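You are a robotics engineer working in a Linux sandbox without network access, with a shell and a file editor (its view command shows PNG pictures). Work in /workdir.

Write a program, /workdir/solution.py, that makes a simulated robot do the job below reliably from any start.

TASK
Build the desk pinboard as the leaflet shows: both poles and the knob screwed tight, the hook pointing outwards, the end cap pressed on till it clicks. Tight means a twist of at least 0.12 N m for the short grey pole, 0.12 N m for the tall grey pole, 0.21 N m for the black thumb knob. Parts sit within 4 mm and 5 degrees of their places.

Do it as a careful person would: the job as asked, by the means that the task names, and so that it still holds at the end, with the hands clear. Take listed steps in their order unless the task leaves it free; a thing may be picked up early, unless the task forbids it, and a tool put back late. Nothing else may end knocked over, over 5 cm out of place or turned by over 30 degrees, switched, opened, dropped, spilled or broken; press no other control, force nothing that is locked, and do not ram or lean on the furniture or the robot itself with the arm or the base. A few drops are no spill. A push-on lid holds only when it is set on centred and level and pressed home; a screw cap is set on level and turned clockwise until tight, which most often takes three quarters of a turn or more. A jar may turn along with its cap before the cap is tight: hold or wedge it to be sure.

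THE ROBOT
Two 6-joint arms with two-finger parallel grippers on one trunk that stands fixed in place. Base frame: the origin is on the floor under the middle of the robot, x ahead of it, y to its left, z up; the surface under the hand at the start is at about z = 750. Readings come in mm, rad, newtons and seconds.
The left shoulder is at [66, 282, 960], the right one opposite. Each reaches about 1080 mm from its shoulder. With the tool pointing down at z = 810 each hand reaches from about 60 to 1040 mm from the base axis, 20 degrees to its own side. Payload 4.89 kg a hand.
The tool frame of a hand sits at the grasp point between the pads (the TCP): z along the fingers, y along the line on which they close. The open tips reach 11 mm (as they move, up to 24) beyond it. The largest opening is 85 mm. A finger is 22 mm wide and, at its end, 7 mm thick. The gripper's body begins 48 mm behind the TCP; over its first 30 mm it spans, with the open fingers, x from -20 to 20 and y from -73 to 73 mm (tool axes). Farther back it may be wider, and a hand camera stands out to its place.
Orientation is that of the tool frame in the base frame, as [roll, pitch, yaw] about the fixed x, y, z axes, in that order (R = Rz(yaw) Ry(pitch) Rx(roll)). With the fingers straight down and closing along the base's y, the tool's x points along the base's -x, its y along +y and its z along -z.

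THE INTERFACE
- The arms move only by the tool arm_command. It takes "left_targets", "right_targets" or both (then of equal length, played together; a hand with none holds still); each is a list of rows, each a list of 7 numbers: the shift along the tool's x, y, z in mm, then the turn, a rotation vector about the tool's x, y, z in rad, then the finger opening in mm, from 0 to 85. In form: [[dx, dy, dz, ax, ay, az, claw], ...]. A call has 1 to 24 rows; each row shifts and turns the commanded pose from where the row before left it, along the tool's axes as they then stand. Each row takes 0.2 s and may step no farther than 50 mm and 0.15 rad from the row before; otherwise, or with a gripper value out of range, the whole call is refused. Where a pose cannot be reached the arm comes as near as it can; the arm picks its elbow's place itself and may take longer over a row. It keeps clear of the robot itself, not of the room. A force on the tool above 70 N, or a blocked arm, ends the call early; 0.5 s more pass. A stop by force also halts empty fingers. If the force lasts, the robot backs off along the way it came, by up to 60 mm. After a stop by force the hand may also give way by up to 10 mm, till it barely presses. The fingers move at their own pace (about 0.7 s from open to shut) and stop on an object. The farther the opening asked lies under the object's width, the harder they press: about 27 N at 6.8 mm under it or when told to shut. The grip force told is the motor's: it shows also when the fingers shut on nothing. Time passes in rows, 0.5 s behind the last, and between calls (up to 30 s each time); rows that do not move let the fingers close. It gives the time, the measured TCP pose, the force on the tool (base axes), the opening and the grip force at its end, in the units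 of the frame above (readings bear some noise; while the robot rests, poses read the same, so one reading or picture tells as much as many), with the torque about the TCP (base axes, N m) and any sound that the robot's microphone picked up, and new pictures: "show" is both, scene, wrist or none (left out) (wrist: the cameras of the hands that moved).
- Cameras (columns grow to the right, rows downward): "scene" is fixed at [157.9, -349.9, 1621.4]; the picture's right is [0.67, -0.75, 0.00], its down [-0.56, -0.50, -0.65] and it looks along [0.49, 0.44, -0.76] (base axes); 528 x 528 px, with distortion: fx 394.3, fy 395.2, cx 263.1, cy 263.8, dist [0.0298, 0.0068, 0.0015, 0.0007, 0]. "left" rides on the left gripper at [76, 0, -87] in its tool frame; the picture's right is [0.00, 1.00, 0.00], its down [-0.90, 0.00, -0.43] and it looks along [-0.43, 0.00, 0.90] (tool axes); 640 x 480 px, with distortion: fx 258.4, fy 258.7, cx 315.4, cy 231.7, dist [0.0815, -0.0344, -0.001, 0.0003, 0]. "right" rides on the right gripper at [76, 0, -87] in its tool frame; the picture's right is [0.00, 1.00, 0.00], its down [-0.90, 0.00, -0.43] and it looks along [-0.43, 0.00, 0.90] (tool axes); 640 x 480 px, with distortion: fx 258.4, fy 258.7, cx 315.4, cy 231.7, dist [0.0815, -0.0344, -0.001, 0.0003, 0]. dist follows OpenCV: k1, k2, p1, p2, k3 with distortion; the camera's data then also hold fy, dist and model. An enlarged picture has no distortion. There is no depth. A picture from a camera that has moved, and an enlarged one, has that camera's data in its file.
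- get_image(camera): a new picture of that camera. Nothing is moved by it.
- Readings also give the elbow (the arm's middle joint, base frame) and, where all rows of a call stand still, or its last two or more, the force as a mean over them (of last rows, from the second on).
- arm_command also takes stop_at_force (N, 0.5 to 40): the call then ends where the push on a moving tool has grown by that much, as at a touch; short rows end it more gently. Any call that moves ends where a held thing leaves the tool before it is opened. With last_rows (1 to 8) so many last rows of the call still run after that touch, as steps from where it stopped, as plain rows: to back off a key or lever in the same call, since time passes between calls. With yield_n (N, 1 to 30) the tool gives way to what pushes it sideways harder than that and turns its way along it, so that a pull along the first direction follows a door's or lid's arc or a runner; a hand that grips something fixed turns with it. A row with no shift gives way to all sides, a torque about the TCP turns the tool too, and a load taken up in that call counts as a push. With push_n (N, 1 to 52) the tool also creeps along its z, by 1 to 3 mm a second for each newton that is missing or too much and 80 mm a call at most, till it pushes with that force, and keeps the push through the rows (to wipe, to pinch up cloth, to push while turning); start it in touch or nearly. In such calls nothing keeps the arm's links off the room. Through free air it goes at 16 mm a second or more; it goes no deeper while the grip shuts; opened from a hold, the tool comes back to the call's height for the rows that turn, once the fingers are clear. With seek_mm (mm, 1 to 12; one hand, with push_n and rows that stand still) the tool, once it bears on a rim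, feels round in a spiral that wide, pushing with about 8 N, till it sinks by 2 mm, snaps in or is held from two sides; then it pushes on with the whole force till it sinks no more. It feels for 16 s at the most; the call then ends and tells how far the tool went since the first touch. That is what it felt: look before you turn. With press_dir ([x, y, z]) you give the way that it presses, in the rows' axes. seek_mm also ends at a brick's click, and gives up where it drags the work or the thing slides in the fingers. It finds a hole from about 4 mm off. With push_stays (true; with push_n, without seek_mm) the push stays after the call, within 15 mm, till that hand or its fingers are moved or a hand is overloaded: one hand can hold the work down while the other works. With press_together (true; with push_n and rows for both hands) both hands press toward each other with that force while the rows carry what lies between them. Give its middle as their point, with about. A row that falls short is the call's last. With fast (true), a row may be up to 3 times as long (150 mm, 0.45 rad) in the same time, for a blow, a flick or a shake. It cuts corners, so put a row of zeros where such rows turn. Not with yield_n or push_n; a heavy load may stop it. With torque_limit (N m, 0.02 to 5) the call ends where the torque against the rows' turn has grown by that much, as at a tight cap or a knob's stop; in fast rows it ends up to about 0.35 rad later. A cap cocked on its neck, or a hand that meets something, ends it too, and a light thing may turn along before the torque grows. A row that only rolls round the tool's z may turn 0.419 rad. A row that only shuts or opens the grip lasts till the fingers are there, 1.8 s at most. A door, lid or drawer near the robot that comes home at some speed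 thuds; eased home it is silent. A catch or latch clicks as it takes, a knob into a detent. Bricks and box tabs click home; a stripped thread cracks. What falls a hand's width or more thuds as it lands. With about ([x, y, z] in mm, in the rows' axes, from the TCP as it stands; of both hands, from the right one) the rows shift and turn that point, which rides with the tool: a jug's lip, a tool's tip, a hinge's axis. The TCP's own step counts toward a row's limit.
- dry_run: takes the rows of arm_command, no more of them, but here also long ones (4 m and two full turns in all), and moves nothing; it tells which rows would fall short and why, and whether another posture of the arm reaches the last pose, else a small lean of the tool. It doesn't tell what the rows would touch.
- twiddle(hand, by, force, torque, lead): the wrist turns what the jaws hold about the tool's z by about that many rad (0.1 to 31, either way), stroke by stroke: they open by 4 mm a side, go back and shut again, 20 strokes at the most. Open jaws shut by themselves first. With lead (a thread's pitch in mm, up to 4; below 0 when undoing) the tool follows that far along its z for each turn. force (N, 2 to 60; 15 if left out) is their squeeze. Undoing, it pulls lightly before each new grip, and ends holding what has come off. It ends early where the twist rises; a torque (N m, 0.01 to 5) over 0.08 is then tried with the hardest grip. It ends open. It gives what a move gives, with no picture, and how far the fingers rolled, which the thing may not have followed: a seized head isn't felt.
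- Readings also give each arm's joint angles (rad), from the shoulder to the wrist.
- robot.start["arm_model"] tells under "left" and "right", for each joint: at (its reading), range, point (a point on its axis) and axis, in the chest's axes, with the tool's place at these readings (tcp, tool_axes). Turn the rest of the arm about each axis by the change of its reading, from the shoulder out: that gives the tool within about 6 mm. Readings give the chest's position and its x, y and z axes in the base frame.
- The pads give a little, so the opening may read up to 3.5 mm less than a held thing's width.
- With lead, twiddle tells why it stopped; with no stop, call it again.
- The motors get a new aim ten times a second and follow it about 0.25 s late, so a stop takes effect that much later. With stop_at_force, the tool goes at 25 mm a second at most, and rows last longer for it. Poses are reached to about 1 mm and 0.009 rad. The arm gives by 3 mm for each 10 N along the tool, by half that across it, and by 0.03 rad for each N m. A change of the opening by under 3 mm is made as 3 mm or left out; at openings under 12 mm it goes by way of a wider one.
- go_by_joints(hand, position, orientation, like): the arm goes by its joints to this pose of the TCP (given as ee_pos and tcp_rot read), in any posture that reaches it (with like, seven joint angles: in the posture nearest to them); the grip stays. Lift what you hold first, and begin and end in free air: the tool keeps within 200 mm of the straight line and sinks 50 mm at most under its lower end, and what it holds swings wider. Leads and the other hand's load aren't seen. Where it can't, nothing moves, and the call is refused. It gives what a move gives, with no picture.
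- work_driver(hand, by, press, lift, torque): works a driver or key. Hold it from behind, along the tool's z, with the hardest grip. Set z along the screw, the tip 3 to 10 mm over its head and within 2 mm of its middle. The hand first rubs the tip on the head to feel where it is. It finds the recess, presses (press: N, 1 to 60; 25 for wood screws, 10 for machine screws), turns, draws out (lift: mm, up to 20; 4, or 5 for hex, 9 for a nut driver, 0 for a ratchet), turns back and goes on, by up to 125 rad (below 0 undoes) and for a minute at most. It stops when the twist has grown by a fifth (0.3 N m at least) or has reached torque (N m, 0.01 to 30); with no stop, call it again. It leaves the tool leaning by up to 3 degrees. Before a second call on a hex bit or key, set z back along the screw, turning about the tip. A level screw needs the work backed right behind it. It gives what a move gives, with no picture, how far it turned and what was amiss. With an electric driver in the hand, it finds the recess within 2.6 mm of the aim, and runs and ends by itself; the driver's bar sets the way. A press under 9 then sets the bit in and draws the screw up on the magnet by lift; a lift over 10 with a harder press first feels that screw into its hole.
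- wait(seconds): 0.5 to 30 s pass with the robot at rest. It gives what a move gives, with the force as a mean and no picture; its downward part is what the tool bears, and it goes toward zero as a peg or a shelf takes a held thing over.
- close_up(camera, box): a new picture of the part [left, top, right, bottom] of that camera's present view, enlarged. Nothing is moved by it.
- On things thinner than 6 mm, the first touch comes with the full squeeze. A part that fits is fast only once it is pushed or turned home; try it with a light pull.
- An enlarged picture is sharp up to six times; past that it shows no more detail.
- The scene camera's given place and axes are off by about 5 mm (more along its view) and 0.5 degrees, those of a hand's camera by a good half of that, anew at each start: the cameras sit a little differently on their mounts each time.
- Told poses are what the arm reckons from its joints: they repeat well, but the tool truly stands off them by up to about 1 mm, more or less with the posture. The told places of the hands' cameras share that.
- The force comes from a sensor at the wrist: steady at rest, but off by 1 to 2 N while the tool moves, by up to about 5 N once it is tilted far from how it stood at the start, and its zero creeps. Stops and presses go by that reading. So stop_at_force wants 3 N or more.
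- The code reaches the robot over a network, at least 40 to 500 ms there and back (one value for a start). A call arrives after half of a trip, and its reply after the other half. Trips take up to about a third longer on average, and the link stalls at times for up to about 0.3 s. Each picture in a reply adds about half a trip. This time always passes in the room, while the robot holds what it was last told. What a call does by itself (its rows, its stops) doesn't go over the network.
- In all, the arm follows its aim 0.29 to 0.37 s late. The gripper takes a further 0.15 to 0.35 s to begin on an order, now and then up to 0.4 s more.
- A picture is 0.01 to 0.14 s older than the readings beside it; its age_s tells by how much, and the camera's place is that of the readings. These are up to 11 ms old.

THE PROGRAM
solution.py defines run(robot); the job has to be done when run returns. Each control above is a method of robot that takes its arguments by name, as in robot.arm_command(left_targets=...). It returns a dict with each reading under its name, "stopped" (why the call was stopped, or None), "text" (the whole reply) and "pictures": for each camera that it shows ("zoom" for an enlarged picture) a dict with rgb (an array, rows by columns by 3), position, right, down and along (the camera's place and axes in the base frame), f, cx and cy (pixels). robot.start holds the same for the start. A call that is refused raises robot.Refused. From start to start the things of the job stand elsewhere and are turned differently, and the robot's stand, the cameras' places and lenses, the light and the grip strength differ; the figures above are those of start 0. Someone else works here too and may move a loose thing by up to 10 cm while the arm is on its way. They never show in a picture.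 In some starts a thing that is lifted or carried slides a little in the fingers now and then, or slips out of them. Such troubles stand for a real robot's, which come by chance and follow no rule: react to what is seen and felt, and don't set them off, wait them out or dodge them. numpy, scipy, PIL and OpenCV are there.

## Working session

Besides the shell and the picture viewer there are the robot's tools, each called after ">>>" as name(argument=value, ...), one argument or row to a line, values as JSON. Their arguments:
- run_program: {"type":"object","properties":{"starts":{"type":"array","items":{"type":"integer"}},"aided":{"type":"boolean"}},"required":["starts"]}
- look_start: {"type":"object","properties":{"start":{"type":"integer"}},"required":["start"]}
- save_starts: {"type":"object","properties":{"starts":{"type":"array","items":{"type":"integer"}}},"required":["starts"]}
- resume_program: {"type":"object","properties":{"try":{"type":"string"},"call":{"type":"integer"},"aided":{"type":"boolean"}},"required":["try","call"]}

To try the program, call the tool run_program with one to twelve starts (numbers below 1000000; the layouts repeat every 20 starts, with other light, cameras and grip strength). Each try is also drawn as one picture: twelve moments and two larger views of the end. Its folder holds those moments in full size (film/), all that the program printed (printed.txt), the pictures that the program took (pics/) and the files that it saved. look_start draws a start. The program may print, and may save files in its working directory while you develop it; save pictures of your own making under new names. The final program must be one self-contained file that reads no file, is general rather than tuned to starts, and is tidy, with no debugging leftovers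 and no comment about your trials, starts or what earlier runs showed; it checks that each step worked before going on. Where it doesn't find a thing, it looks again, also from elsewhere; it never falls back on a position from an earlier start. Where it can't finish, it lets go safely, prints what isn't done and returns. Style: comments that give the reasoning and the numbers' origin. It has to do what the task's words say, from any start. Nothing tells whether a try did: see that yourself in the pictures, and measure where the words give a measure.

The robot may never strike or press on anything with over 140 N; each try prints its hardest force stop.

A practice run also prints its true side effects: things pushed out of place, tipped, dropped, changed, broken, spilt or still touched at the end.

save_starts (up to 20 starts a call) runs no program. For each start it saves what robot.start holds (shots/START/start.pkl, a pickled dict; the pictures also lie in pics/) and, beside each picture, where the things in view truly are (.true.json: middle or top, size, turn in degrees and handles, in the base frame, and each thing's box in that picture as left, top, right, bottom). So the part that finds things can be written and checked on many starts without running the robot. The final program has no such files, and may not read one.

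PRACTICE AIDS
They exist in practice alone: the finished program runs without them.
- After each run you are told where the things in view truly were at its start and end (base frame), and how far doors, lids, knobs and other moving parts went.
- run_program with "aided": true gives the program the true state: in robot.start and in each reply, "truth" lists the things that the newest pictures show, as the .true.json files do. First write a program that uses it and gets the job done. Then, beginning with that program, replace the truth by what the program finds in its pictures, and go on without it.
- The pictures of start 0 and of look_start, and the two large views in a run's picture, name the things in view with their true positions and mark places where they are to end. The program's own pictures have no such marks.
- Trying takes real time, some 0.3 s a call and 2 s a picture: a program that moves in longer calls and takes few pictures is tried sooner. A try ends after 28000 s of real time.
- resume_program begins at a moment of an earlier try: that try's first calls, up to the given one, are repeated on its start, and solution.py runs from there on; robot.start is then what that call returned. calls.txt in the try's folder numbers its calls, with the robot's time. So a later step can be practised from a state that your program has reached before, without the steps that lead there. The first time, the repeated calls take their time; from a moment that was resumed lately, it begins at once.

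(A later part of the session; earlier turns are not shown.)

```bash
cd /workdir; ls; wc -l src/*.py dev/*.py
```

```text
build.sh
dev
pics
runs
shots
solution.py
src
start0
tab.py
  214 src/10_geometry.py
   75 src/20_parts.py
   74 src/25_kit.py
  220 src/30_fit.py
  167 src/40_arm.py
  123 src/50_plan.py
  314 src/60_job.py
   45 dev/aid.py
   61 dev/base.py
   38 dev/col.py
   50 dev/dims.py
   59 dev/e1.py
   13 dev/e2.py
   13 dev/e3.py
   28 dev/e4.py
   35 dev/exp.py
   14 dev/ld.py
   11 dev/lib.py
    9 dev/m.py
   14 dev/mont.py
   13 dev/rect.py
    8 dev/show.py
   10 dev/t1.py
   12 dev/t2.py
   12 dev/t3.py
   37 dev/t4.py
   13 dev/t5.py
   18 dev/t6.py
   21 dev/t7.py
   14 dev/t8.py
   56 dev/trace.py
 1791 total
```

```bash
cd /workdir; cat src/10_geometry.py src/20_parts.py src/25_kit.py
```

```text
import math
from collections import namedtuple
from copy import copy
from functools import lru_cache
from itertools import combinations, product

import cv2
import numpy as np
from scipy.spatial.distance import cdist
from scipy.spatial.transform import Rotation

# ======================================================================================
# Frames. Lengths are in mm, angles in rad; a pose is a 4 x 4 matrix.
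# ======================================================================================

UP = np.array([0.0, 0.0, 1.0])
DOWN = np.diag([-1.0, 1.0, -1.0])   # tool: fingers down, camera on the robot's side
TABLE = 750.0                       # height of the desk top, from the task


def turn(x=0.0, y=0.0, z=0.0):
    """The rotation matrix of the rotation vector (x, y, z)."""
    return cv2.Rodrigues(np.array([x, y, z], float))[0]


def frame(place=(0, 0, 0), axes=None):
    pose = np.eye(4)
    pose[:3, 3] = place
    if axes is not None:
        pose[:3, :3] = axes
    return pose


inverse = np.linalg.inv


def apply(pose, points):
    return np.asarray(points, float) @ pose[:3, :3].T + pose[:3, 3]


def shifted(pose, by):
    return frame(by) @ pose


def raised(pose, by):
    return shifted(pose, by * UP)


def twist(step):
    """The pose that shifts by step[:3] and turns by step[3:]."""
    return frame(step[:3], turn(*step[3:]))


def rotvec(axes):
    return Rotation.from_matrix(axes).as_rotvec()


def heading(pose):
    return math.atan2(pose[1, 0], pose[0, 0])


def unit(vector):
    return vector / np.linalg.norm(vector, axis=-1, keepdims=True)


def wrap(angle):
    return (angle + math.pi) % (2 * math.pi) - math.pi


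# ======================================================================================
# Solids: every thing is a few boxes and upright tubes in a frame of its own.
# ======================================================================================

class Box:
    def __init__(self, xs, ys, zs, colour=None, edges=True):
        self.low, self.high = np.sort(np.array([xs, ys, zs], float), axis=1).T
        self.colour, self.edges = colour, edges

    def distance(self, points):
        """Signed distance of the points from the solid."""
        over = np.maximum(self.low - points, points - self.high)
        return np.linalg.norm(np.maximum(over, 0), axis=-1) + np.minimum(over.max(-1), 0)

    def blocks(self, points, rays):
        """Whether the solid lies on the way from each point to point + ray."""
        rays = np.where(np.abs(rays) < 1e-9, 1e-9, rays)
        a, b = (self.low - points) / rays, (self.high - points) / rays
        return np.maximum(np.minimum(a, b).max(-1), 0) < np.minimum(np.maximum(a, b).min(-1), 1)

    def outline(self, eye, step):
        """Points on the edges that may show in a picture, each with the edge's direction."""
        for axis in range(3):
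            i, j = (axis + 1) % 3, (axis + 2) % 3
            for a in (self.low[i], self.high[i]):
                for b in (self.low[j], self.high[j]):
                    start, end = self.low.copy(), self.high.copy()
                    start[i] = end[i] = a
                    start[j] = end[j] = b
                    yield line_points(start, end, step)

    def skin(self, step):
        """Points all over the surface, about step apart."""
        ticks = (np.linspace(a, b, math.ceil((b - a) / step) + 1) for a, b in zip(self.low, self.high))
        points = np.array(list(product(*ticks)))
        return points[self.distance(points) > -1e-6]


class Tube:
    def __init__(self, radius, zs, colour=None, bore=0.0, at=(0, 0), edges=True):
        self.radius, self.bore, self.at = radius, bore, np.array(at, float)
        self.low = np.array([*(self.at - radius), zs[0]])
        self.high = np.array([*(self.at + radius), zs[1]])
        self.colour, self.edges = colour, edges

    def distance(self, points):
        r = np.linalg.norm(points[..., :2] - self.at, axis=-1)
        across = np.maximum(r - self.radius, self.bore - r) if self.bore else r - self.radius
        along = np.maximum(self.low[2] - points[..., 2], points[..., 2] - self.high[2])
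        return (np.hypot(np.maximum(across, 0), np.maximum(along, 0))
                + np.minimum(np.maximum(across, along), 0))

    def blocks(self, points, rays):
        start, way = points[:, :2] - self.at, rays[:, :2]
        square = (way ** 2).sum(-1) + 1e-12
        nearest = -(start * way).sum(-1) / square
        miss = (start ** 2).sum(-1) - nearest ** 2 * square
        half, half_bore = (np.sqrt(np.maximum(r * r - miss, 0) / square)
                           for r in (self.radius, self.bore))
        rise = np.where(np.abs(rays[:, 2]) < 1e-9, 1e-9, rays[:, 2])
        a, b = (self.low[2] - points[:, 2]) / rise, (self.high[2] - points[:, 2]) / rise
        first = np.maximum(np.maximum(np.minimum(a, b), nearest - half), 0)
        last = np.minimum(np.minimum(np.maximum(a, b), nearest + half), 1)
        through_bore = (first >= nearest - half_bore) & (last <= nearest + half_bore)
        return (first < last) & ~through_bore

    def outline(self, eye, step):
        for radius in filter(None, (self.radius, self.bore)):
            count = max(12, int(2 * math.pi * radius / step))
            angle = np.arange(count) * 2 * math.pi / count
            out = np.c_[np.cos(angle), np.sin(angle), np.zeros(count)]
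            for z in (self.low[2], self.high[2]):
                yield out * radius + [*self.at, z], np.cross(UP, out)
        to_eye = eye[:2] - self.at
        if np.linalg.norm(to_eye) > 1.5 * self.radius:
            for side in (-1, 1):
                angle = (math.atan2(to_eye[1], to_eye[0])
                         + side * math.acos(self.radius / np.linalg.norm(to_eye)))
                x, y = self.at + self.radius * np.array([math.cos(angle), math.sin(angle)])
                yield line_points(np.array([x, y, self.low[2]]),
                                  np.array([x, y, self.high[2]]), step)

    def skin(self, step):
        angles = np.linspace(0, 2 * math.pi, max(8, int(2 * math.pi * self.radius / step)), False)
        levels = np.linspace(self.low[2], self.high[2], math.ceil((self.high - self.low)[2] / step) + 1)
        return np.array([[*(self.at + self.radius * np.array([math.cos(a), math.sin(a)])), z]
                         for a, z in product(angles, levels)])


class Balls:
    """A chain of balls, for an arm's links."""

    def __init__(self, centres, radii):
        self.centres, self.radii = centres, radii
        self.low, self.high = (centres - radii[:, None]).min(0), (centres + radii[:, None]).max(0)

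    def distance(self, points):
        return (cdist(points, self.centres) - self.radii).min(1)

    def blocks(self, points, rays):
        to_centres = self.centres - points[:, None]
        shares = np.clip(np.einsum("ijk,ik->ij", to_centres, rays) / (rays ** 2).sum(1)[:, None], 0, 1)
        return (np.linalg.norm(to_centres - shares[..., None] * rays[:, None], axis=2) < self.radii).any(1)


def line_points(start, end, step):
    """Points along a line, none within 2 mm of its ends, where corners are rounded."""
    length = np.linalg.norm(end - start)
    along = np.linspace(2, length - 2, int(max(length - 4, 0) / step))
    way = (end - start) / max(length, 1e-9)
    return start + along[:, None] * way, np.tile(way, (len(along), 1))


def hull(solids):
    """The box round all the solids."""
    return Box(*zip(np.min([s.low for s in solids], 0), np.max([s.high for s in solids], 0)))


def skin(solids, step):
    return np.vstack([solid.skin(step) for solid in solids])


def gaps(points, radii, bodies, within):
    """The room between balls at the points and each body, a (pose, solids) pair, near them."""
    result = [within]
    for pose, solids in bodies:
        local = apply(inverse(pose), points)
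        near = hull(solids).distance(local) - radii < within
        if near.any():
            result.append(min((solid.distance(local[near]) - radii[near]).min() for solid in solids))
    return np.minimum(result, within)


def hidden(points, eye, bodies):
    """Which points one of the bodies hides from the eye."""
    rays = eye - points
    points = points + 0.4 * unit(rays)   # off the surface that they lie on
    result = np.zeros(len(points), bool)
    for pose, solids in bodies:
        local, local_rays = apply(inverse(pose), points), rays @ pose[:3, :3]
        if len(solids) == 1 or hull(solids).blocks(local, local_rays).any():
            for solid in solids:
                result |= solid.blocks(local, local_rays)
    return result


# ======================================================================================
# The kit, as measured in calibrated close-ups. The base's frame is the pinboard's: its
# origin lies on the desk midway between the studs, x runs from the short pole to the tall
# one and y to the back. The other parts have their origin under their holes.
# ======================================================================================

STUD = 135.0   # half the distance between the studs


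def stud(x, foot, top):
    """An M6 stud with its chamfered end."""
    return [Tube(3, (foot, top - 0.6), at=(x, 0)), Tube(2.4, (top - 0.01, top), at=(x, 0))]


def pole(length, foot=0.0):
    """A pole of 16 mm, chamfered to 11 mm at its top."""
    return [Tube(8, (foot, length - 3), "grey"), Tube(5.5, (length - 0.01, length))]


BASE = [Box((-159.7, 159.7), (-73, 26.4), (0.5, 13.6), "slate"),
        *stud(-STUD, 14, 31), *stud(STUD, 14, 31)]
LEDGE = [Box((-150, 150), (-14.9, 14.9), (0, 3.9), "cream"),
         Tube(4, (3.99, 4), at=(-STUD, 0)), Tube(5, (3.99, 4), at=(STUD, 0)),
         Box((-116, -55), (-67.2, -14.9), (0, 3.9), "cream"),
         Tube(24, (4, 14), "cream", bore=21, at=(-88, -41)),
         Box((-54.8, 114.8), (-62.9, -15.3), (0, 19.6), "cream")]
SHORT_POLE = pole(145)
TALL_POLE = pole(187.5) + stud(0, 187.5, 201.5)
PANEL = [Box((-119, 119), (-6, 6), (0, 119.5), "cream", edges=False),   # its edges are rounded
         Box((-114.6, 114.6), (-6.05, 6.05), (6, 113.8), "pink"),
         *(Tube(12.5, zs, "cream", bore=8.6, at=(x, 0))
           for x in (-STUD, STUD) for zs in ((0, 18), (102, 120)))]
SPACER = [Tube(12, (0, 45.2), "purple", bore=8.6)]
HOOK = [Tube(13.5, (0, 15), "black", bore=8.6),
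        Box((-59.7, -12), (-6.3, 6.3), (0.5, 7.1), "black"),
        Box((-59.7, -53.8), (-6.3, 6.3), (7.1, 21.1), "black")]
CAP = [Tube(11.9, (0, 16.8), "cream"), Tube(8, (16.8, 19.5), "cream", edges=False)]
SHELF = [Tube(60, (0, 8), "wood", bore=8.6), Tube(15, (8, 23), "cream", bore=8.6)]
KNOB = [Tube(15.7, (6, 18), "black"), Tube(11, (0, 6), "black", edges=False),
        Tube(9, (18, 20.5), "black", edges=False)]
CUP = [Tube(20, (2, 62), "teal", bore=17), Tube(17, (0, 3), "teal", edges=False)]


# What else stands on the desk. The leaflet is a board that leans back by 0.24 rad on a prop.
POLE_BLOCK = [Box((-60, 60), (-30, 30), (0, 36), "wood")]
PANEL_REST = [Box((-76, 76), (-28, 28), (0, 28), "dark wood")]
LEAFLET = [Box((-210, 210), (0, 4), (0, 297), "paper")]
WIPER = [Box((-52, 52), (-22, 22), (0, 21), "blue")]
CARDS = [Box((-38, 38), (-25, 25), (0, 20), "yellow")]


def tip_reach(opening):
    """How far the finger tips stand beyond the TCP: 24 mm when shut, 11 mm when open.

    The fingers swing on links of 57 mm, which stand straight at an opening of 12 mm.
    """
    return 24.2 - 57 + math.sqrt(57 ** 2 - (opening / 2 - 6) ** 2)


def gripper(opening):
    """The gripper's solids in the tool's frame, as the other hand's camera shows them."""
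    half, tip = opening / 2, tip_reach(opening)
    solids = [Tube(39, (-190, -98)), Box((-20, 20), (-42, 42), (-100, -48)),
              Box((-56, -30), (-19, 19), (-122, -80))]
    for side in (-1, 1):
        solids += [Box((-11, 11), (side * half, side * (half + 7.5)), (tip - 38, tip)),
                   Box((-11, 11), (side * half, side * (half + 14)), (tip - 38, tip - 8)),
                   Box((-14, 14), (side * half, side * (half + 30)), (tip - 54, tip - 40)),
                   Box((-20, 20), (side * min(half, 0.55 * half + 3), side * (0.45 * half + 54)),
                       (-98, tip - 50))]
    return solids


CAMERA_HOUSING = Box((38, 98), (-14, 14), (-125, -82))


class Thing:
    """Something on the desk; its pose is None till it has been found."""

    def __init__(self, name, solids, spins=1):
        self.name, self.solids, self.pose = name, solids, None
        self.hull = hull(solids)
        # The turns about its z that leave it looking the same.
        self.spins = [frame(axes=turn(z=2 * math.pi * k / spins)) for k in range(spins)]
        self.round = spins > 2

    @property
    def body(self):
        return self.pose, self.solids

    @property
    def middle(self):
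        return apply(self.pose, (self.hull.low + self.hull.high) / 2)


# A way to hold a part: the pads close on `width` mm, about the upright line through (x, y),
# with their ends no lower than `floor`. At heading 0 they close along the part's y.
Hold = namedtuple("Hold", "x y floor width heading")


# A hole of a part: where it lies in the part, and how high over its place the part is when
# this hole meets the end of its pole or stud.
Gate = namedtuple("Gate", "point height")


class Part(Thing):
    """place: its origin on the pinboard. twist: what the task calls tight, in N m."""

    def __init__(self, name, solids, place, gates, holds, spins=24, twist=0.0):
        super().__init__(name, solids, spins)
        self.place, self.holds, self.twist = frame(place), holds, twist
        self.gates = gates if isinstance(gates, list) else [Gate((0, 0, 0), gates)]
        self.fits = self.spins if self.round else self.spins[:1]


def kit():
    """The parts in the leaflet's order."""
    half, quarter = math.pi, math.pi / 2
    hook_holds = [Hold(0, 0, 2.5, 27, side + off) for side in (0, half) for off in (0, -0.35, 0.35)]
    hook_holds += [Hold(-23.1, 0, 2.5, 73.2, side) for side in (quarter, -quarter)]
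    rings = [Gate((STUD, 0, 0), 187.5), Gate((-STUD, 0, 0), 145),
             Gate((STUD, 0, 102), 85.5), Gate((-STUD, 0, 102), 43)]
    return [
        Part("ledge", LEDGE, (0, 0, 14), [Gate((-STUD, 0, 0), 17)],
             [Hold(0, -39, 6, 48, 0), Hold(30, -39, 6, 48, half)], 1),
        Part("short pole", SHORT_POLE, (-STUD, 0, 18), 13, [Hold(0, 0, 115, 16, 0)], twist=0.12),
        Part("tall pole", TALL_POLE, (STUD, 0, 18), 13, [Hold(0, 0, 158, 16, 0)], twist=0.12),
        # The panel pivots easily between the pads. Held nearer to its first ring than it is
        # high, it does not jam like a drawer when that ring rubs on the pole.
        Part("panel", PANEL, (0, 0, 18), rings, [Hold(50, 0, 88, 12, side) for side in (0, half)], 2),
        Part("spacer", SPACER, (STUD, 0, 138), 67.5, [Hold(0, 0, 20, 24, 0)]),
        Part("hook", HOOK, (-STUD, 0, 138), 25, hook_holds, 1),
        Part("end cap", CAP, (-STUD, 0, 153), 10, [Hold(0, 0, 3, 24, 0)]),
        Part("shelf", SHELF, (STUD, 0, 183), 22.5, [Hold(0, 0, 10, 30, 0)]),
        Part("knob", KNOB, (STUD, 0, 206), 13.5, [Hold(0, 0, 4, 31, 0)], twist=0.21),
        Part("cup", CUP, (-88, -41, 18), 10, [Hold(0, 0, 34, 40, 0)]),
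    ]


def grip_pose(hold, lean):
    """The tool's pose in the part's frame; it leans about the line on which the pads close."""
    axes = turn(z=hold.heading) @ DOWN @ turn(y=lean)
    tip = tip_reach(hold.width)
    # A leaning pad is shifted toward its low corner, so that it still covers a low part.
    on_line = np.array([-8 * math.sin(lean), 0, tip - 6])
    low_corner = np.array([-11 * np.sign(math.sin(lean)), 0, tip])
    return frame((*(np.array([hold.x, hold.y]) - (axes @ on_line)[:2]),
                  hold.floor - (axes @ low_corner)[2]), axes)
```

```bash
cd /workdir; cat src/30_fit.py src/40_arm.py
```

```text
# ======================================================================================
# Pictures, and fitting a thing's edges to them
# ======================================================================================

def camera_pose(picture):
    axes = np.array([picture["right"], picture["down"], picture["along"]]).T
    return frame(picture["position"], Rotation.from_matrix(axes).as_matrix())


class View:
    """An enlarged picture (these have no distortion) and the place of its camera."""

    def __init__(self, picture, mount, screens=()):
        self.rgb = np.asarray(picture["rgb"])
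        self.f, self.centre = picture["f"], np.array([picture["cx"], picture["cy"]])
        self.told = camera_pose(picture)
        self.pose = self.told @ mount
        self.screens = list(screens)   # bodies that may be in the way, such as the fingers
        self._slopes = {}

    @property
    def eye(self):
        return self.pose[:3, 3]

    def behind(self, bodies):
        """The same view, with these bodies in the way as well."""
        view = copy(self)
        view.screens = self.screens + bodies
        return view

    def project(self, points):
        local = (points - self.eye) @ self.pose[:3, :3]
        return self.f * local[..., :2] / np.maximum(local[..., 2:], 1.0) + self.centre

    def shows(self, points, margin=4):
        pixels = self.project(points)
        size = np.array(self.rgb.shape[1::-1])
        inside = ((pixels > margin) & (pixels < size - 1 - margin)).all(-1)
        return inside & ~hidden(points, self.eye, self.screens)

    def scale(self, point):
        """Pixels to the mm at this point."""
        return self.f / max((point - self.eye) @ self.pose[:3, 2], 20.0)

    def edge_strength(self, pixels, normals, blur):
        """The colour step across edges with these normals, along one row of pixels each."""
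        if blur not in self._slopes:
            smooth = cv2.GaussianBlur(self.rgb.astype(np.float32), (0, 0), blur)
            gain = 2.5 * math.hypot(blur, 1) / 8   # so that a clean step reads as its height
            self._slopes[blur] = [smooth] + [cv2.Sobel(smooth, -1, *axis, scale=gain)
                                             for axis in ((1, 0), (0, 1))]
        level, dx, dy = (sample(image, pixels) for image in self._slopes[blur])
        nx, ny = normals[:, 0, None, None], normals[:, 1, None, None]
        across, along = (np.sqrt((slope ** 2).mean(-1))
                         for slope in (dx * nx + dy * ny, dy * nx - dx * ny))
        # As a share of the brightness there, an edge is as strong in the shade as in the light.
        return np.maximum(across - along, 0) / (level.mean((1, 2))[:, None] + 20)


def sample(image, pixels):
    pixels = pixels.astype(np.float32)
    return cv2.remap(image, pixels[..., 0], pixels[..., 1], cv2.INTER_LINEAR,
                     borderMode=cv2.BORDER_REPLICATE)


class Edges:
    """The points on a thing's edges that one view should show, for a guess of its pose."""

    def __init__(self, view, solids, pose, spacing=5):
        self.view = view
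        self.scale = view.scale(apply(pose, (solids[0].low + solids[0].high) / 2))
        eye = apply(inverse(pose), view.eye)
        pieces = [piece for solid in solids if solid.edges
                  for piece in solid.outline(eye, max(spacing / self.scale, 0.7))]
        local, ways = (np.vstack(column) for column in zip(*pieces))
        seen = ~hidden(local, eye, [(np.eye(4), solids)]) & view.shows(apply(pose, local))
        self.local = local[seen]
        self.pixels = view.project(apply(pose, self.local))
        ways = view.project(apply(pose, self.local + 0.1 * ways[seen])) - self.pixels
        self.normals = unit(ways[:, ::-1] * [1, -1] + 1e-12)

    def __len__(self):
        return len(self.local)

    def slopes(self, pose_of, values):
        """How far each point moves across its edge, in pixels, for each of the values."""
        columns = []
        for step in 1e-4 * np.eye(len(values)):
            moved = self.view.project(apply(pose_of(values + step), self.local))
            columns.append(((moved - self.pixels) * self.normals).sum(-1) / 1e-4)
        return np.array(columns).T

    def profile(self, reach, blur):
        """Edge strength along each point's normal, and the offsets that it was read at."""
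        offsets = np.arange(-math.ceil(reach) - 1, math.ceil(reach) + 1.1, 0.5)
        pixels = self.pixels[:, None] + offsets[:, None] * self.normals[:, None]
        return self.view.edge_strength(pixels, self.normals, blur), offsets

    def match(self, reach):
        """The offset to the likeliest edge within reach pixels, and a weight for it."""
        strength, offsets = self.profile(reach, 1.2)
        before, here, after = strength[:, :-2], strength[:, 1:-1], strength[:, 2:]
        peaks = np.where((here >= before) & (here > after), clear_edge(here), 0)
        best = (peaks * np.exp(-(offsets[1:-1] / reach) ** 2)).argmax(1)
        a, b, c, weight = (m[np.arange(len(self)), best] for m in (before, here, after, peaks))
        return offsets[best + 1] + 0.25 * (c - a) / np.maximum(2 * b - a - c, 1e-6), weight


def clear_edge(strength):
    """0 for grain (steps of 1 or 2 %), toward 1 for a clear edge (from about 10 %)."""
    return strength ** 2 / (strength ** 2 + 0.05 ** 2)


Fit = namedtuple("Fit", "pose support count")


def fit(solids, guess, views, spread, about=None, search=True):
    """Move a thing from the guess till its edges lie on those in the views.

    spread: how far off the guess may be, in three shifts and three turns along the axes
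    of the frame `about` (the room's axes at the thing's origin if left out). The result's
    support is the share of the `count` edge points in view that found an edge.
    """
    about = frame(guess[:3, 3]) if about is None else about
    spread = np.array(spread, float)
    free = np.eye(6)[spread > 0] * spread
    rest = inverse(about) @ guess

    def pose_of(values):
        return about @ twist(values @ free) @ rest

    def edges_at(values, spacing=5):
        found = (Edges(view, solids, pose_of(values), spacing) for view in views)
        return [edges for edges in found if len(edges) > 3]

    values = np.zeros(len(free))
    if search:
        values = coarse_search(edges_at(values, 8), pose_of, len(free))
    for reach_mm, reach_px in ((1.5, 4), (1.0, 3), (0.6, 2.5), (0.4, 2), (0.4, 2)):
        normal, pull = np.eye(len(free)), -values
        for edges in edges_at(values):
            reach = max(reach_mm * edges.scale, reach_px)
            offset, weight = edges.match(reach)
            slopes = edges.slopes(pose_of, values)
            # Neighbouring points share their errors, so each counts as good to 3 pixels.
            weight = weight / (1 + (2 * offset / reach) ** 2) / 3 ** 2
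            normal += slopes.T @ (slopes * weight[:, None])
            pull += slopes.T @ (offset * weight)
        values = values + np.linalg.solve(normal, pull)
    hits = []
    for edges in edges_at(values):
        tolerance = max(0.5 * edges.scale, 1.5)
        offset, weight = edges.match(tolerance)
        hits.extend(weight * (np.abs(offset) < tolerance))
    return Fit(pose_of(values), float(np.mean(hits)) if hits else 0.0, len(hits))


def coarse_search(all_edges, pose_of, size):
    """Try many poses within the spread, so that no edge locks on to its neighbour."""
    values = np.zeros(size)
    tables = []
    for edges in all_edges:
        slopes = edges.slopes(pose_of, values)
        reach = min(np.abs(slopes).sum(1).max(), 150)
        blur = float(np.clip(round(0.5 * edges.scale), 1.2, 3))
        strength, offsets = edges.profile(reach, blur)
        tables.append((slopes, clear_edge(strength), offsets))
    if not tables:
        return values
    trials = np.random.default_rng(0).uniform(-1, 1, (2500, size))
    for _ in range(3):
        score = 0
        for slopes, clear, offsets in tables:
            index = np.rint((trials @ slopes.T - offsets[0]) * 2).astype(int)
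            score = score + clear[np.arange(len(clear)), np.clip(index, 0, len(offsets) - 1)].sum(1)
        best = trials[np.argsort(-score * (1 - 0.03 * (trials ** 2).mean(1)))[:25]]
        scatter = np.random.default_rng(1).normal(0, 0.06, (40, 1, size))
        trials = np.vstack([best, (best + scatter).reshape(-1, size)])
    return best[0]


def calibrate(solids, pose, views, mount):
    """Find how a hand's camera truly sits, from views of one thing at several wrist turns.

    Turning the wrist swings the camera round the tool's true axis, which shows where that
    axis lies in the camera's frame; the thing's known size gives the distance. Returns the
    mount's correction, the thing's pose and the remaining error in pixels.
    """
    # The mount is off by about 3 mm and 0.3 degrees; the arm's reckoning tilts the desk a bit.
    spread = np.array([3, 3, 3, 0.006, 0.006, 0.006, 10, 10, 0.01, 0.002, 0.002, 0.05])
    matches = []
    for view in views:
        own = fit(solids, pose, [view], (8, 8, 3, 0.004, 0.004, 0.03))
        edges = Edges(view, solids, own.pose)
        offset, weight = edges.match(2.5)
        matches.append((view, edges, edges.pixels + offset[:, None] * edges.normals, weight))

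    def poses_of(values):
        step = values * spread
        return twist(step[:6]), frame(pose[:3, 3]) @ twist(step[6:]) @ frame(axes=pose[:3, :3])

    def errors(values):
        correction, thing = poses_of(values)
        result = []
        for view, edges, found, _ in matches:
            view.pose = view.told @ mount @ correction
            result.append(((view.project(apply(thing, edges.local)) - found) * edges.normals).sum(1))
        return np.concatenate(result)

    values, weight = np.zeros(12), np.concatenate([match[3] for match in matches])
    for tolerance in (20, 5, 1, 1, 1):
        error = errors(values)
        slopes = np.array([errors(values + step) - error for step in 1e-4 * np.eye(12)]).T / 1e-4
        weighted = slopes.T * weight / (1 + (error / tolerance) ** 2) / 3 ** 2
        values -= np.linalg.solve(weighted @ slopes + np.eye(12), weighted @ error + values)
    error = np.abs(errors(values))
    correction, thing = poses_of(values)
    return mount @ correction, thing, float(np.median(error[weight > 0.5]))


# ======================================================================================
# An arm, its gripper and its camera
# ======================================================================================

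# Lengths from robot.start["arm_model"]: the upper arm, the forearm, the link between the
# last two wrist joints, the TCP's distance from them, and how far the tool runs inward of
# the plane in which the arm bends.
UPPER_ARM, FOREARM, WRIST_LINK, TOOL, OFFSET = 425.0, 392.0, 100.0, 242.0, 134.0
REACH = UPPER_ARM + FOREARM - 10   # never quite stretched
ROLL_LIMIT = 2.98                  # the last joint ends at 3.05


class Arm:
    def __init__(self, robot, hand):
        self.robot, self.hand = robot, hand
        self.side = 1 if hand == "left" else -1
        self.root = np.add(robot.start["chest position"], robot.start["arm_model"][hand]["point"][0])
        self.read(robot.start)
        self.aim, self.opening = self.pose, 85.0
        self.lens = robot.start["pictures"][hand]
        self.camera = inverse(self.pose) @ camera_pose(self.lens)   # in the tool's frame, as told
        self.mount = np.eye(4)                                      # its correction
        self.touching = False
        self.part, self.in_hand = None, None                        # what it holds, and how

    # ---- geometry ----

    def wrist(self, place, axis):
        """For a tool at this place along this axis: the wrist's middle, the way in which
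        the arm reaches out, the way to its left, and the way of the wrist's link."""
        middle = place - TOOL * axis
        x, y = (middle - self.root)[:2]
        bearing = math.atan2(y, x) + self.side * math.asin(min(OFFSET / math.hypot(x, y), 1))
        ahead = np.array([math.cos(bearing), math.sin(bearing), 0])
        left = np.cross(UP, ahead)
        return middle, ahead, left, unit(np.cross(axis, left))

    def roll(self, pose):
        """The last joint's angle."""
        link = self.wrist(pose[:3, 3], pose[:3, 2])[3]
        return math.atan2(link @ pose[:3, 1], -link @ pose[:3, 0])

    def rolled(self, place, axis, roll):
        """The tool's pose at this place, along this axis, with the last joint at this angle."""
        link = self.wrist(place, axis)[3]
        return frame(place, np.array([-link, np.cross(link, axis), axis]).T @ turn(z=roll))

    def balls(self, pose):
        """Centres and radii of balls that fill the arm's links; None if out of reach."""
        middle, ahead, left, link = self.wrist(pose[:3, 3], pose[:3, 2])
        inward, bend = -self.side * left, middle - WRIST_LINK * link
        out, up = (bend - self.root) @ ahead, (bend - self.root) @ UP
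        span = math.hypot(out, up)
        if not 250 < span < REACH or out < 100 or abs(self.roll(pose)) > ROLL_LIMIT:
            return None
        rise = math.atan2(up, out) + math.acos((UPPER_ARM ** 2 + span ** 2 - FOREARM ** 2)
                                               / (2 * UPPER_ARM * span))
        elbow = self.root + UPPER_ARM * (math.cos(rise) * ahead + math.sin(rise) * UP)
        # The radii are the housings' as pictures show them, and 8 mm to spare.
        links = [(elbow + 138 * inward, elbow + 7 * inward, 66),
                 (elbow + 7 * inward, bend - 127 * inward, 50),
                 (bend - 150 * inward, bend, 48),
                 (bend - 20 * link, middle, 48),
                 (middle - 20 * pose[:3, 2], middle + 60 * pose[:3, 2], 48)]
        pieces = [np.linspace([*a, r], [*b, r], int(np.linalg.norm(b - a) / 25) + 2) for a, b, r in links]
        return np.vstack(pieces)[:, :3], np.vstack(pieces)[:, 3]

    def bodies(self, pose):
        """The arm with its tool at this pose, as the other arm has to mind it."""
        links = self.balls(pose)
        return ([(pose, gripper(self.width) + [CAMERA_HOUSING])]
                + ([(np.eye(4), [Balls(*links)])] if links else []))

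    def facing(self, point, bearing, dip, distance):
        """The tool's pose from which the camera sees the point 8 degrees off the fingers' way,
        in the middle of the field that they leave free."""
        eye = point - distance * (turn(z=bearing) @ turn(y=dip))[:, 0]
        axes = turn(z=bearing) @ turn(y=dip + 0.14 - math.pi / 2) @ DOWN
        return frame(eye - axes @ self.camera[:3, 3], axes)

    # ---- moving ----

    def read(self, reply):
        angles = reply[self.hand + "_tcp_rot"]
        self.pose = frame(reply[self.hand + "_ee_pos"], Rotation.from_euler("xyz", angles).as_matrix())
        self.width = reply[self.hand + "_gripper_width"]
        self.force = np.array(reply[self.hand + "_ft_force"])
        self.reply = reply

    def follow(self, poses, **options):
        """Play one row for each pose; returns why the arm stopped early, or None."""
        for first in range(0, len(poses), 24):
            rows = []
            for pose in poses[first:first + 24]:
                step, self.aim = inverse(self.aim) @ pose, pose
                rows.append([*map(float, [*step[:3, 3], *rotvec(step[:3, :3]), self.opening])])
            self.read(self.robot.arm_command(**{self.hand + "_targets": rows}, **options))
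            stopped = self.reply["stopped"]
            miss = self.pose[:3, 3] - self.aim[:3, 3]
            if stopped and "on the row's line" in stopped:   # a touch, always on an upright way
                self.aim = raised(self.aim, miss[2])
            elif stopped or "push_n" in options:
                self.aim = self.pose
            elif np.linalg.norm(miss) > 8:
                self.aim, stopped = self.pose, "it fell short"
            elif not options and not self.touching:
                self.resync(miss)
            if stopped:
                return stopped
        return None

    def resync(self, miss):
        """Keep self.aim on the robot's own aim, from which the rows count.

        The arm stands up to 0.45 mm (each way) and 0.005 rad off its aim; more is drift.
        """
        self.aim = shifted(self.aim, miss * (1 if np.linalg.norm(miss) > 1 else 0.2))
        if np.linalg.norm(rotvec(self.aim[:3, :3].T @ self.pose[:3, :3])) > 0.011:
            self.aim = frame(self.aim[:3, 3], self.pose[:3, :3])

    def move(self, pose, step=30, **options):
        return self.follow(between(self.aim, pose, step) + [pose], **options)

    def lift(self, by, step=15):
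        return self.move(raised(self.aim, by), step)

    def feel_down(self, by, step=2.5, force=6):
        """Go down till something is touched; short rows keep the touch gentle."""
        return self.move(raised(self.aim, -by), step, stop_at_force=force)

    def height(self, goal):
        """How far the held part is aimed over this goal."""
        return (self.aim @ self.in_hand - goal)[2, 3]

    def weigh(self):
        """The mean force and torque on the tool while it rests."""
        self.read(self.robot.wait(seconds=0.5))
        return np.array([self.force, self.reply[self.hand + "_ft_torque"]])

    def grip(self, opening):
        self.opening = min(opening, 85.0)
        self.follow([self.aim] * 3)

    # ---- looking ----

    def look(self, points, margin=12):
        """An enlarged picture that frames the points, as far as the camera sees them."""
        local = apply(inverse(self.pose @ self.camera), points)
        slopes = local[:, :2] / np.maximum(local[:, 2:], 20)
        # The lens's first term of distortion is all that matters for framing.
        slopes *= 1 + self.lens["dist"][0] * np.minimum((slopes ** 2).sum(1, keepdims=True), 1)
        size = np.array(self.lens["rgb"].shape[1::-1])
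        pixels = np.clip(self.lens["f"] * slopes + [self.lens["cx"], self.lens["cy"]], 0, size)
        low, high = pixels.min(0) - margin, pixels.max(0) + margin
        box = size * np.clip(((high - low) / size).max(), 1 / 6, 1)   # sharp up to six times
        corner = np.clip((low + high - box) / 2, 0, size - box)
        reply = self.robot.close_up(camera=self.hand, box=[*map(round, [*corner, *(corner + box)])])
        return View(reply["pictures"]["zoom"], self.mount, [(self.pose, gripper(self.width))])


def between(start, end, step):
    """Poses on the straight way, at most step mm and 0.14 rad (a row's limit is 0.15) apart."""
    shift, swing = end[:3, 3] - start[:3, 3], rotvec(start[:3, :3].T @ end[:3, :3])
    count = math.ceil(max(np.linalg.norm(shift) / step, np.linalg.norm(swing) / 0.14, 1e-3))
    return [frame(start[:3, 3] + share * shift, start[:3, :3] @ turn(*(share * swing)))
            for share in np.arange(1, count + 1) / count]
```

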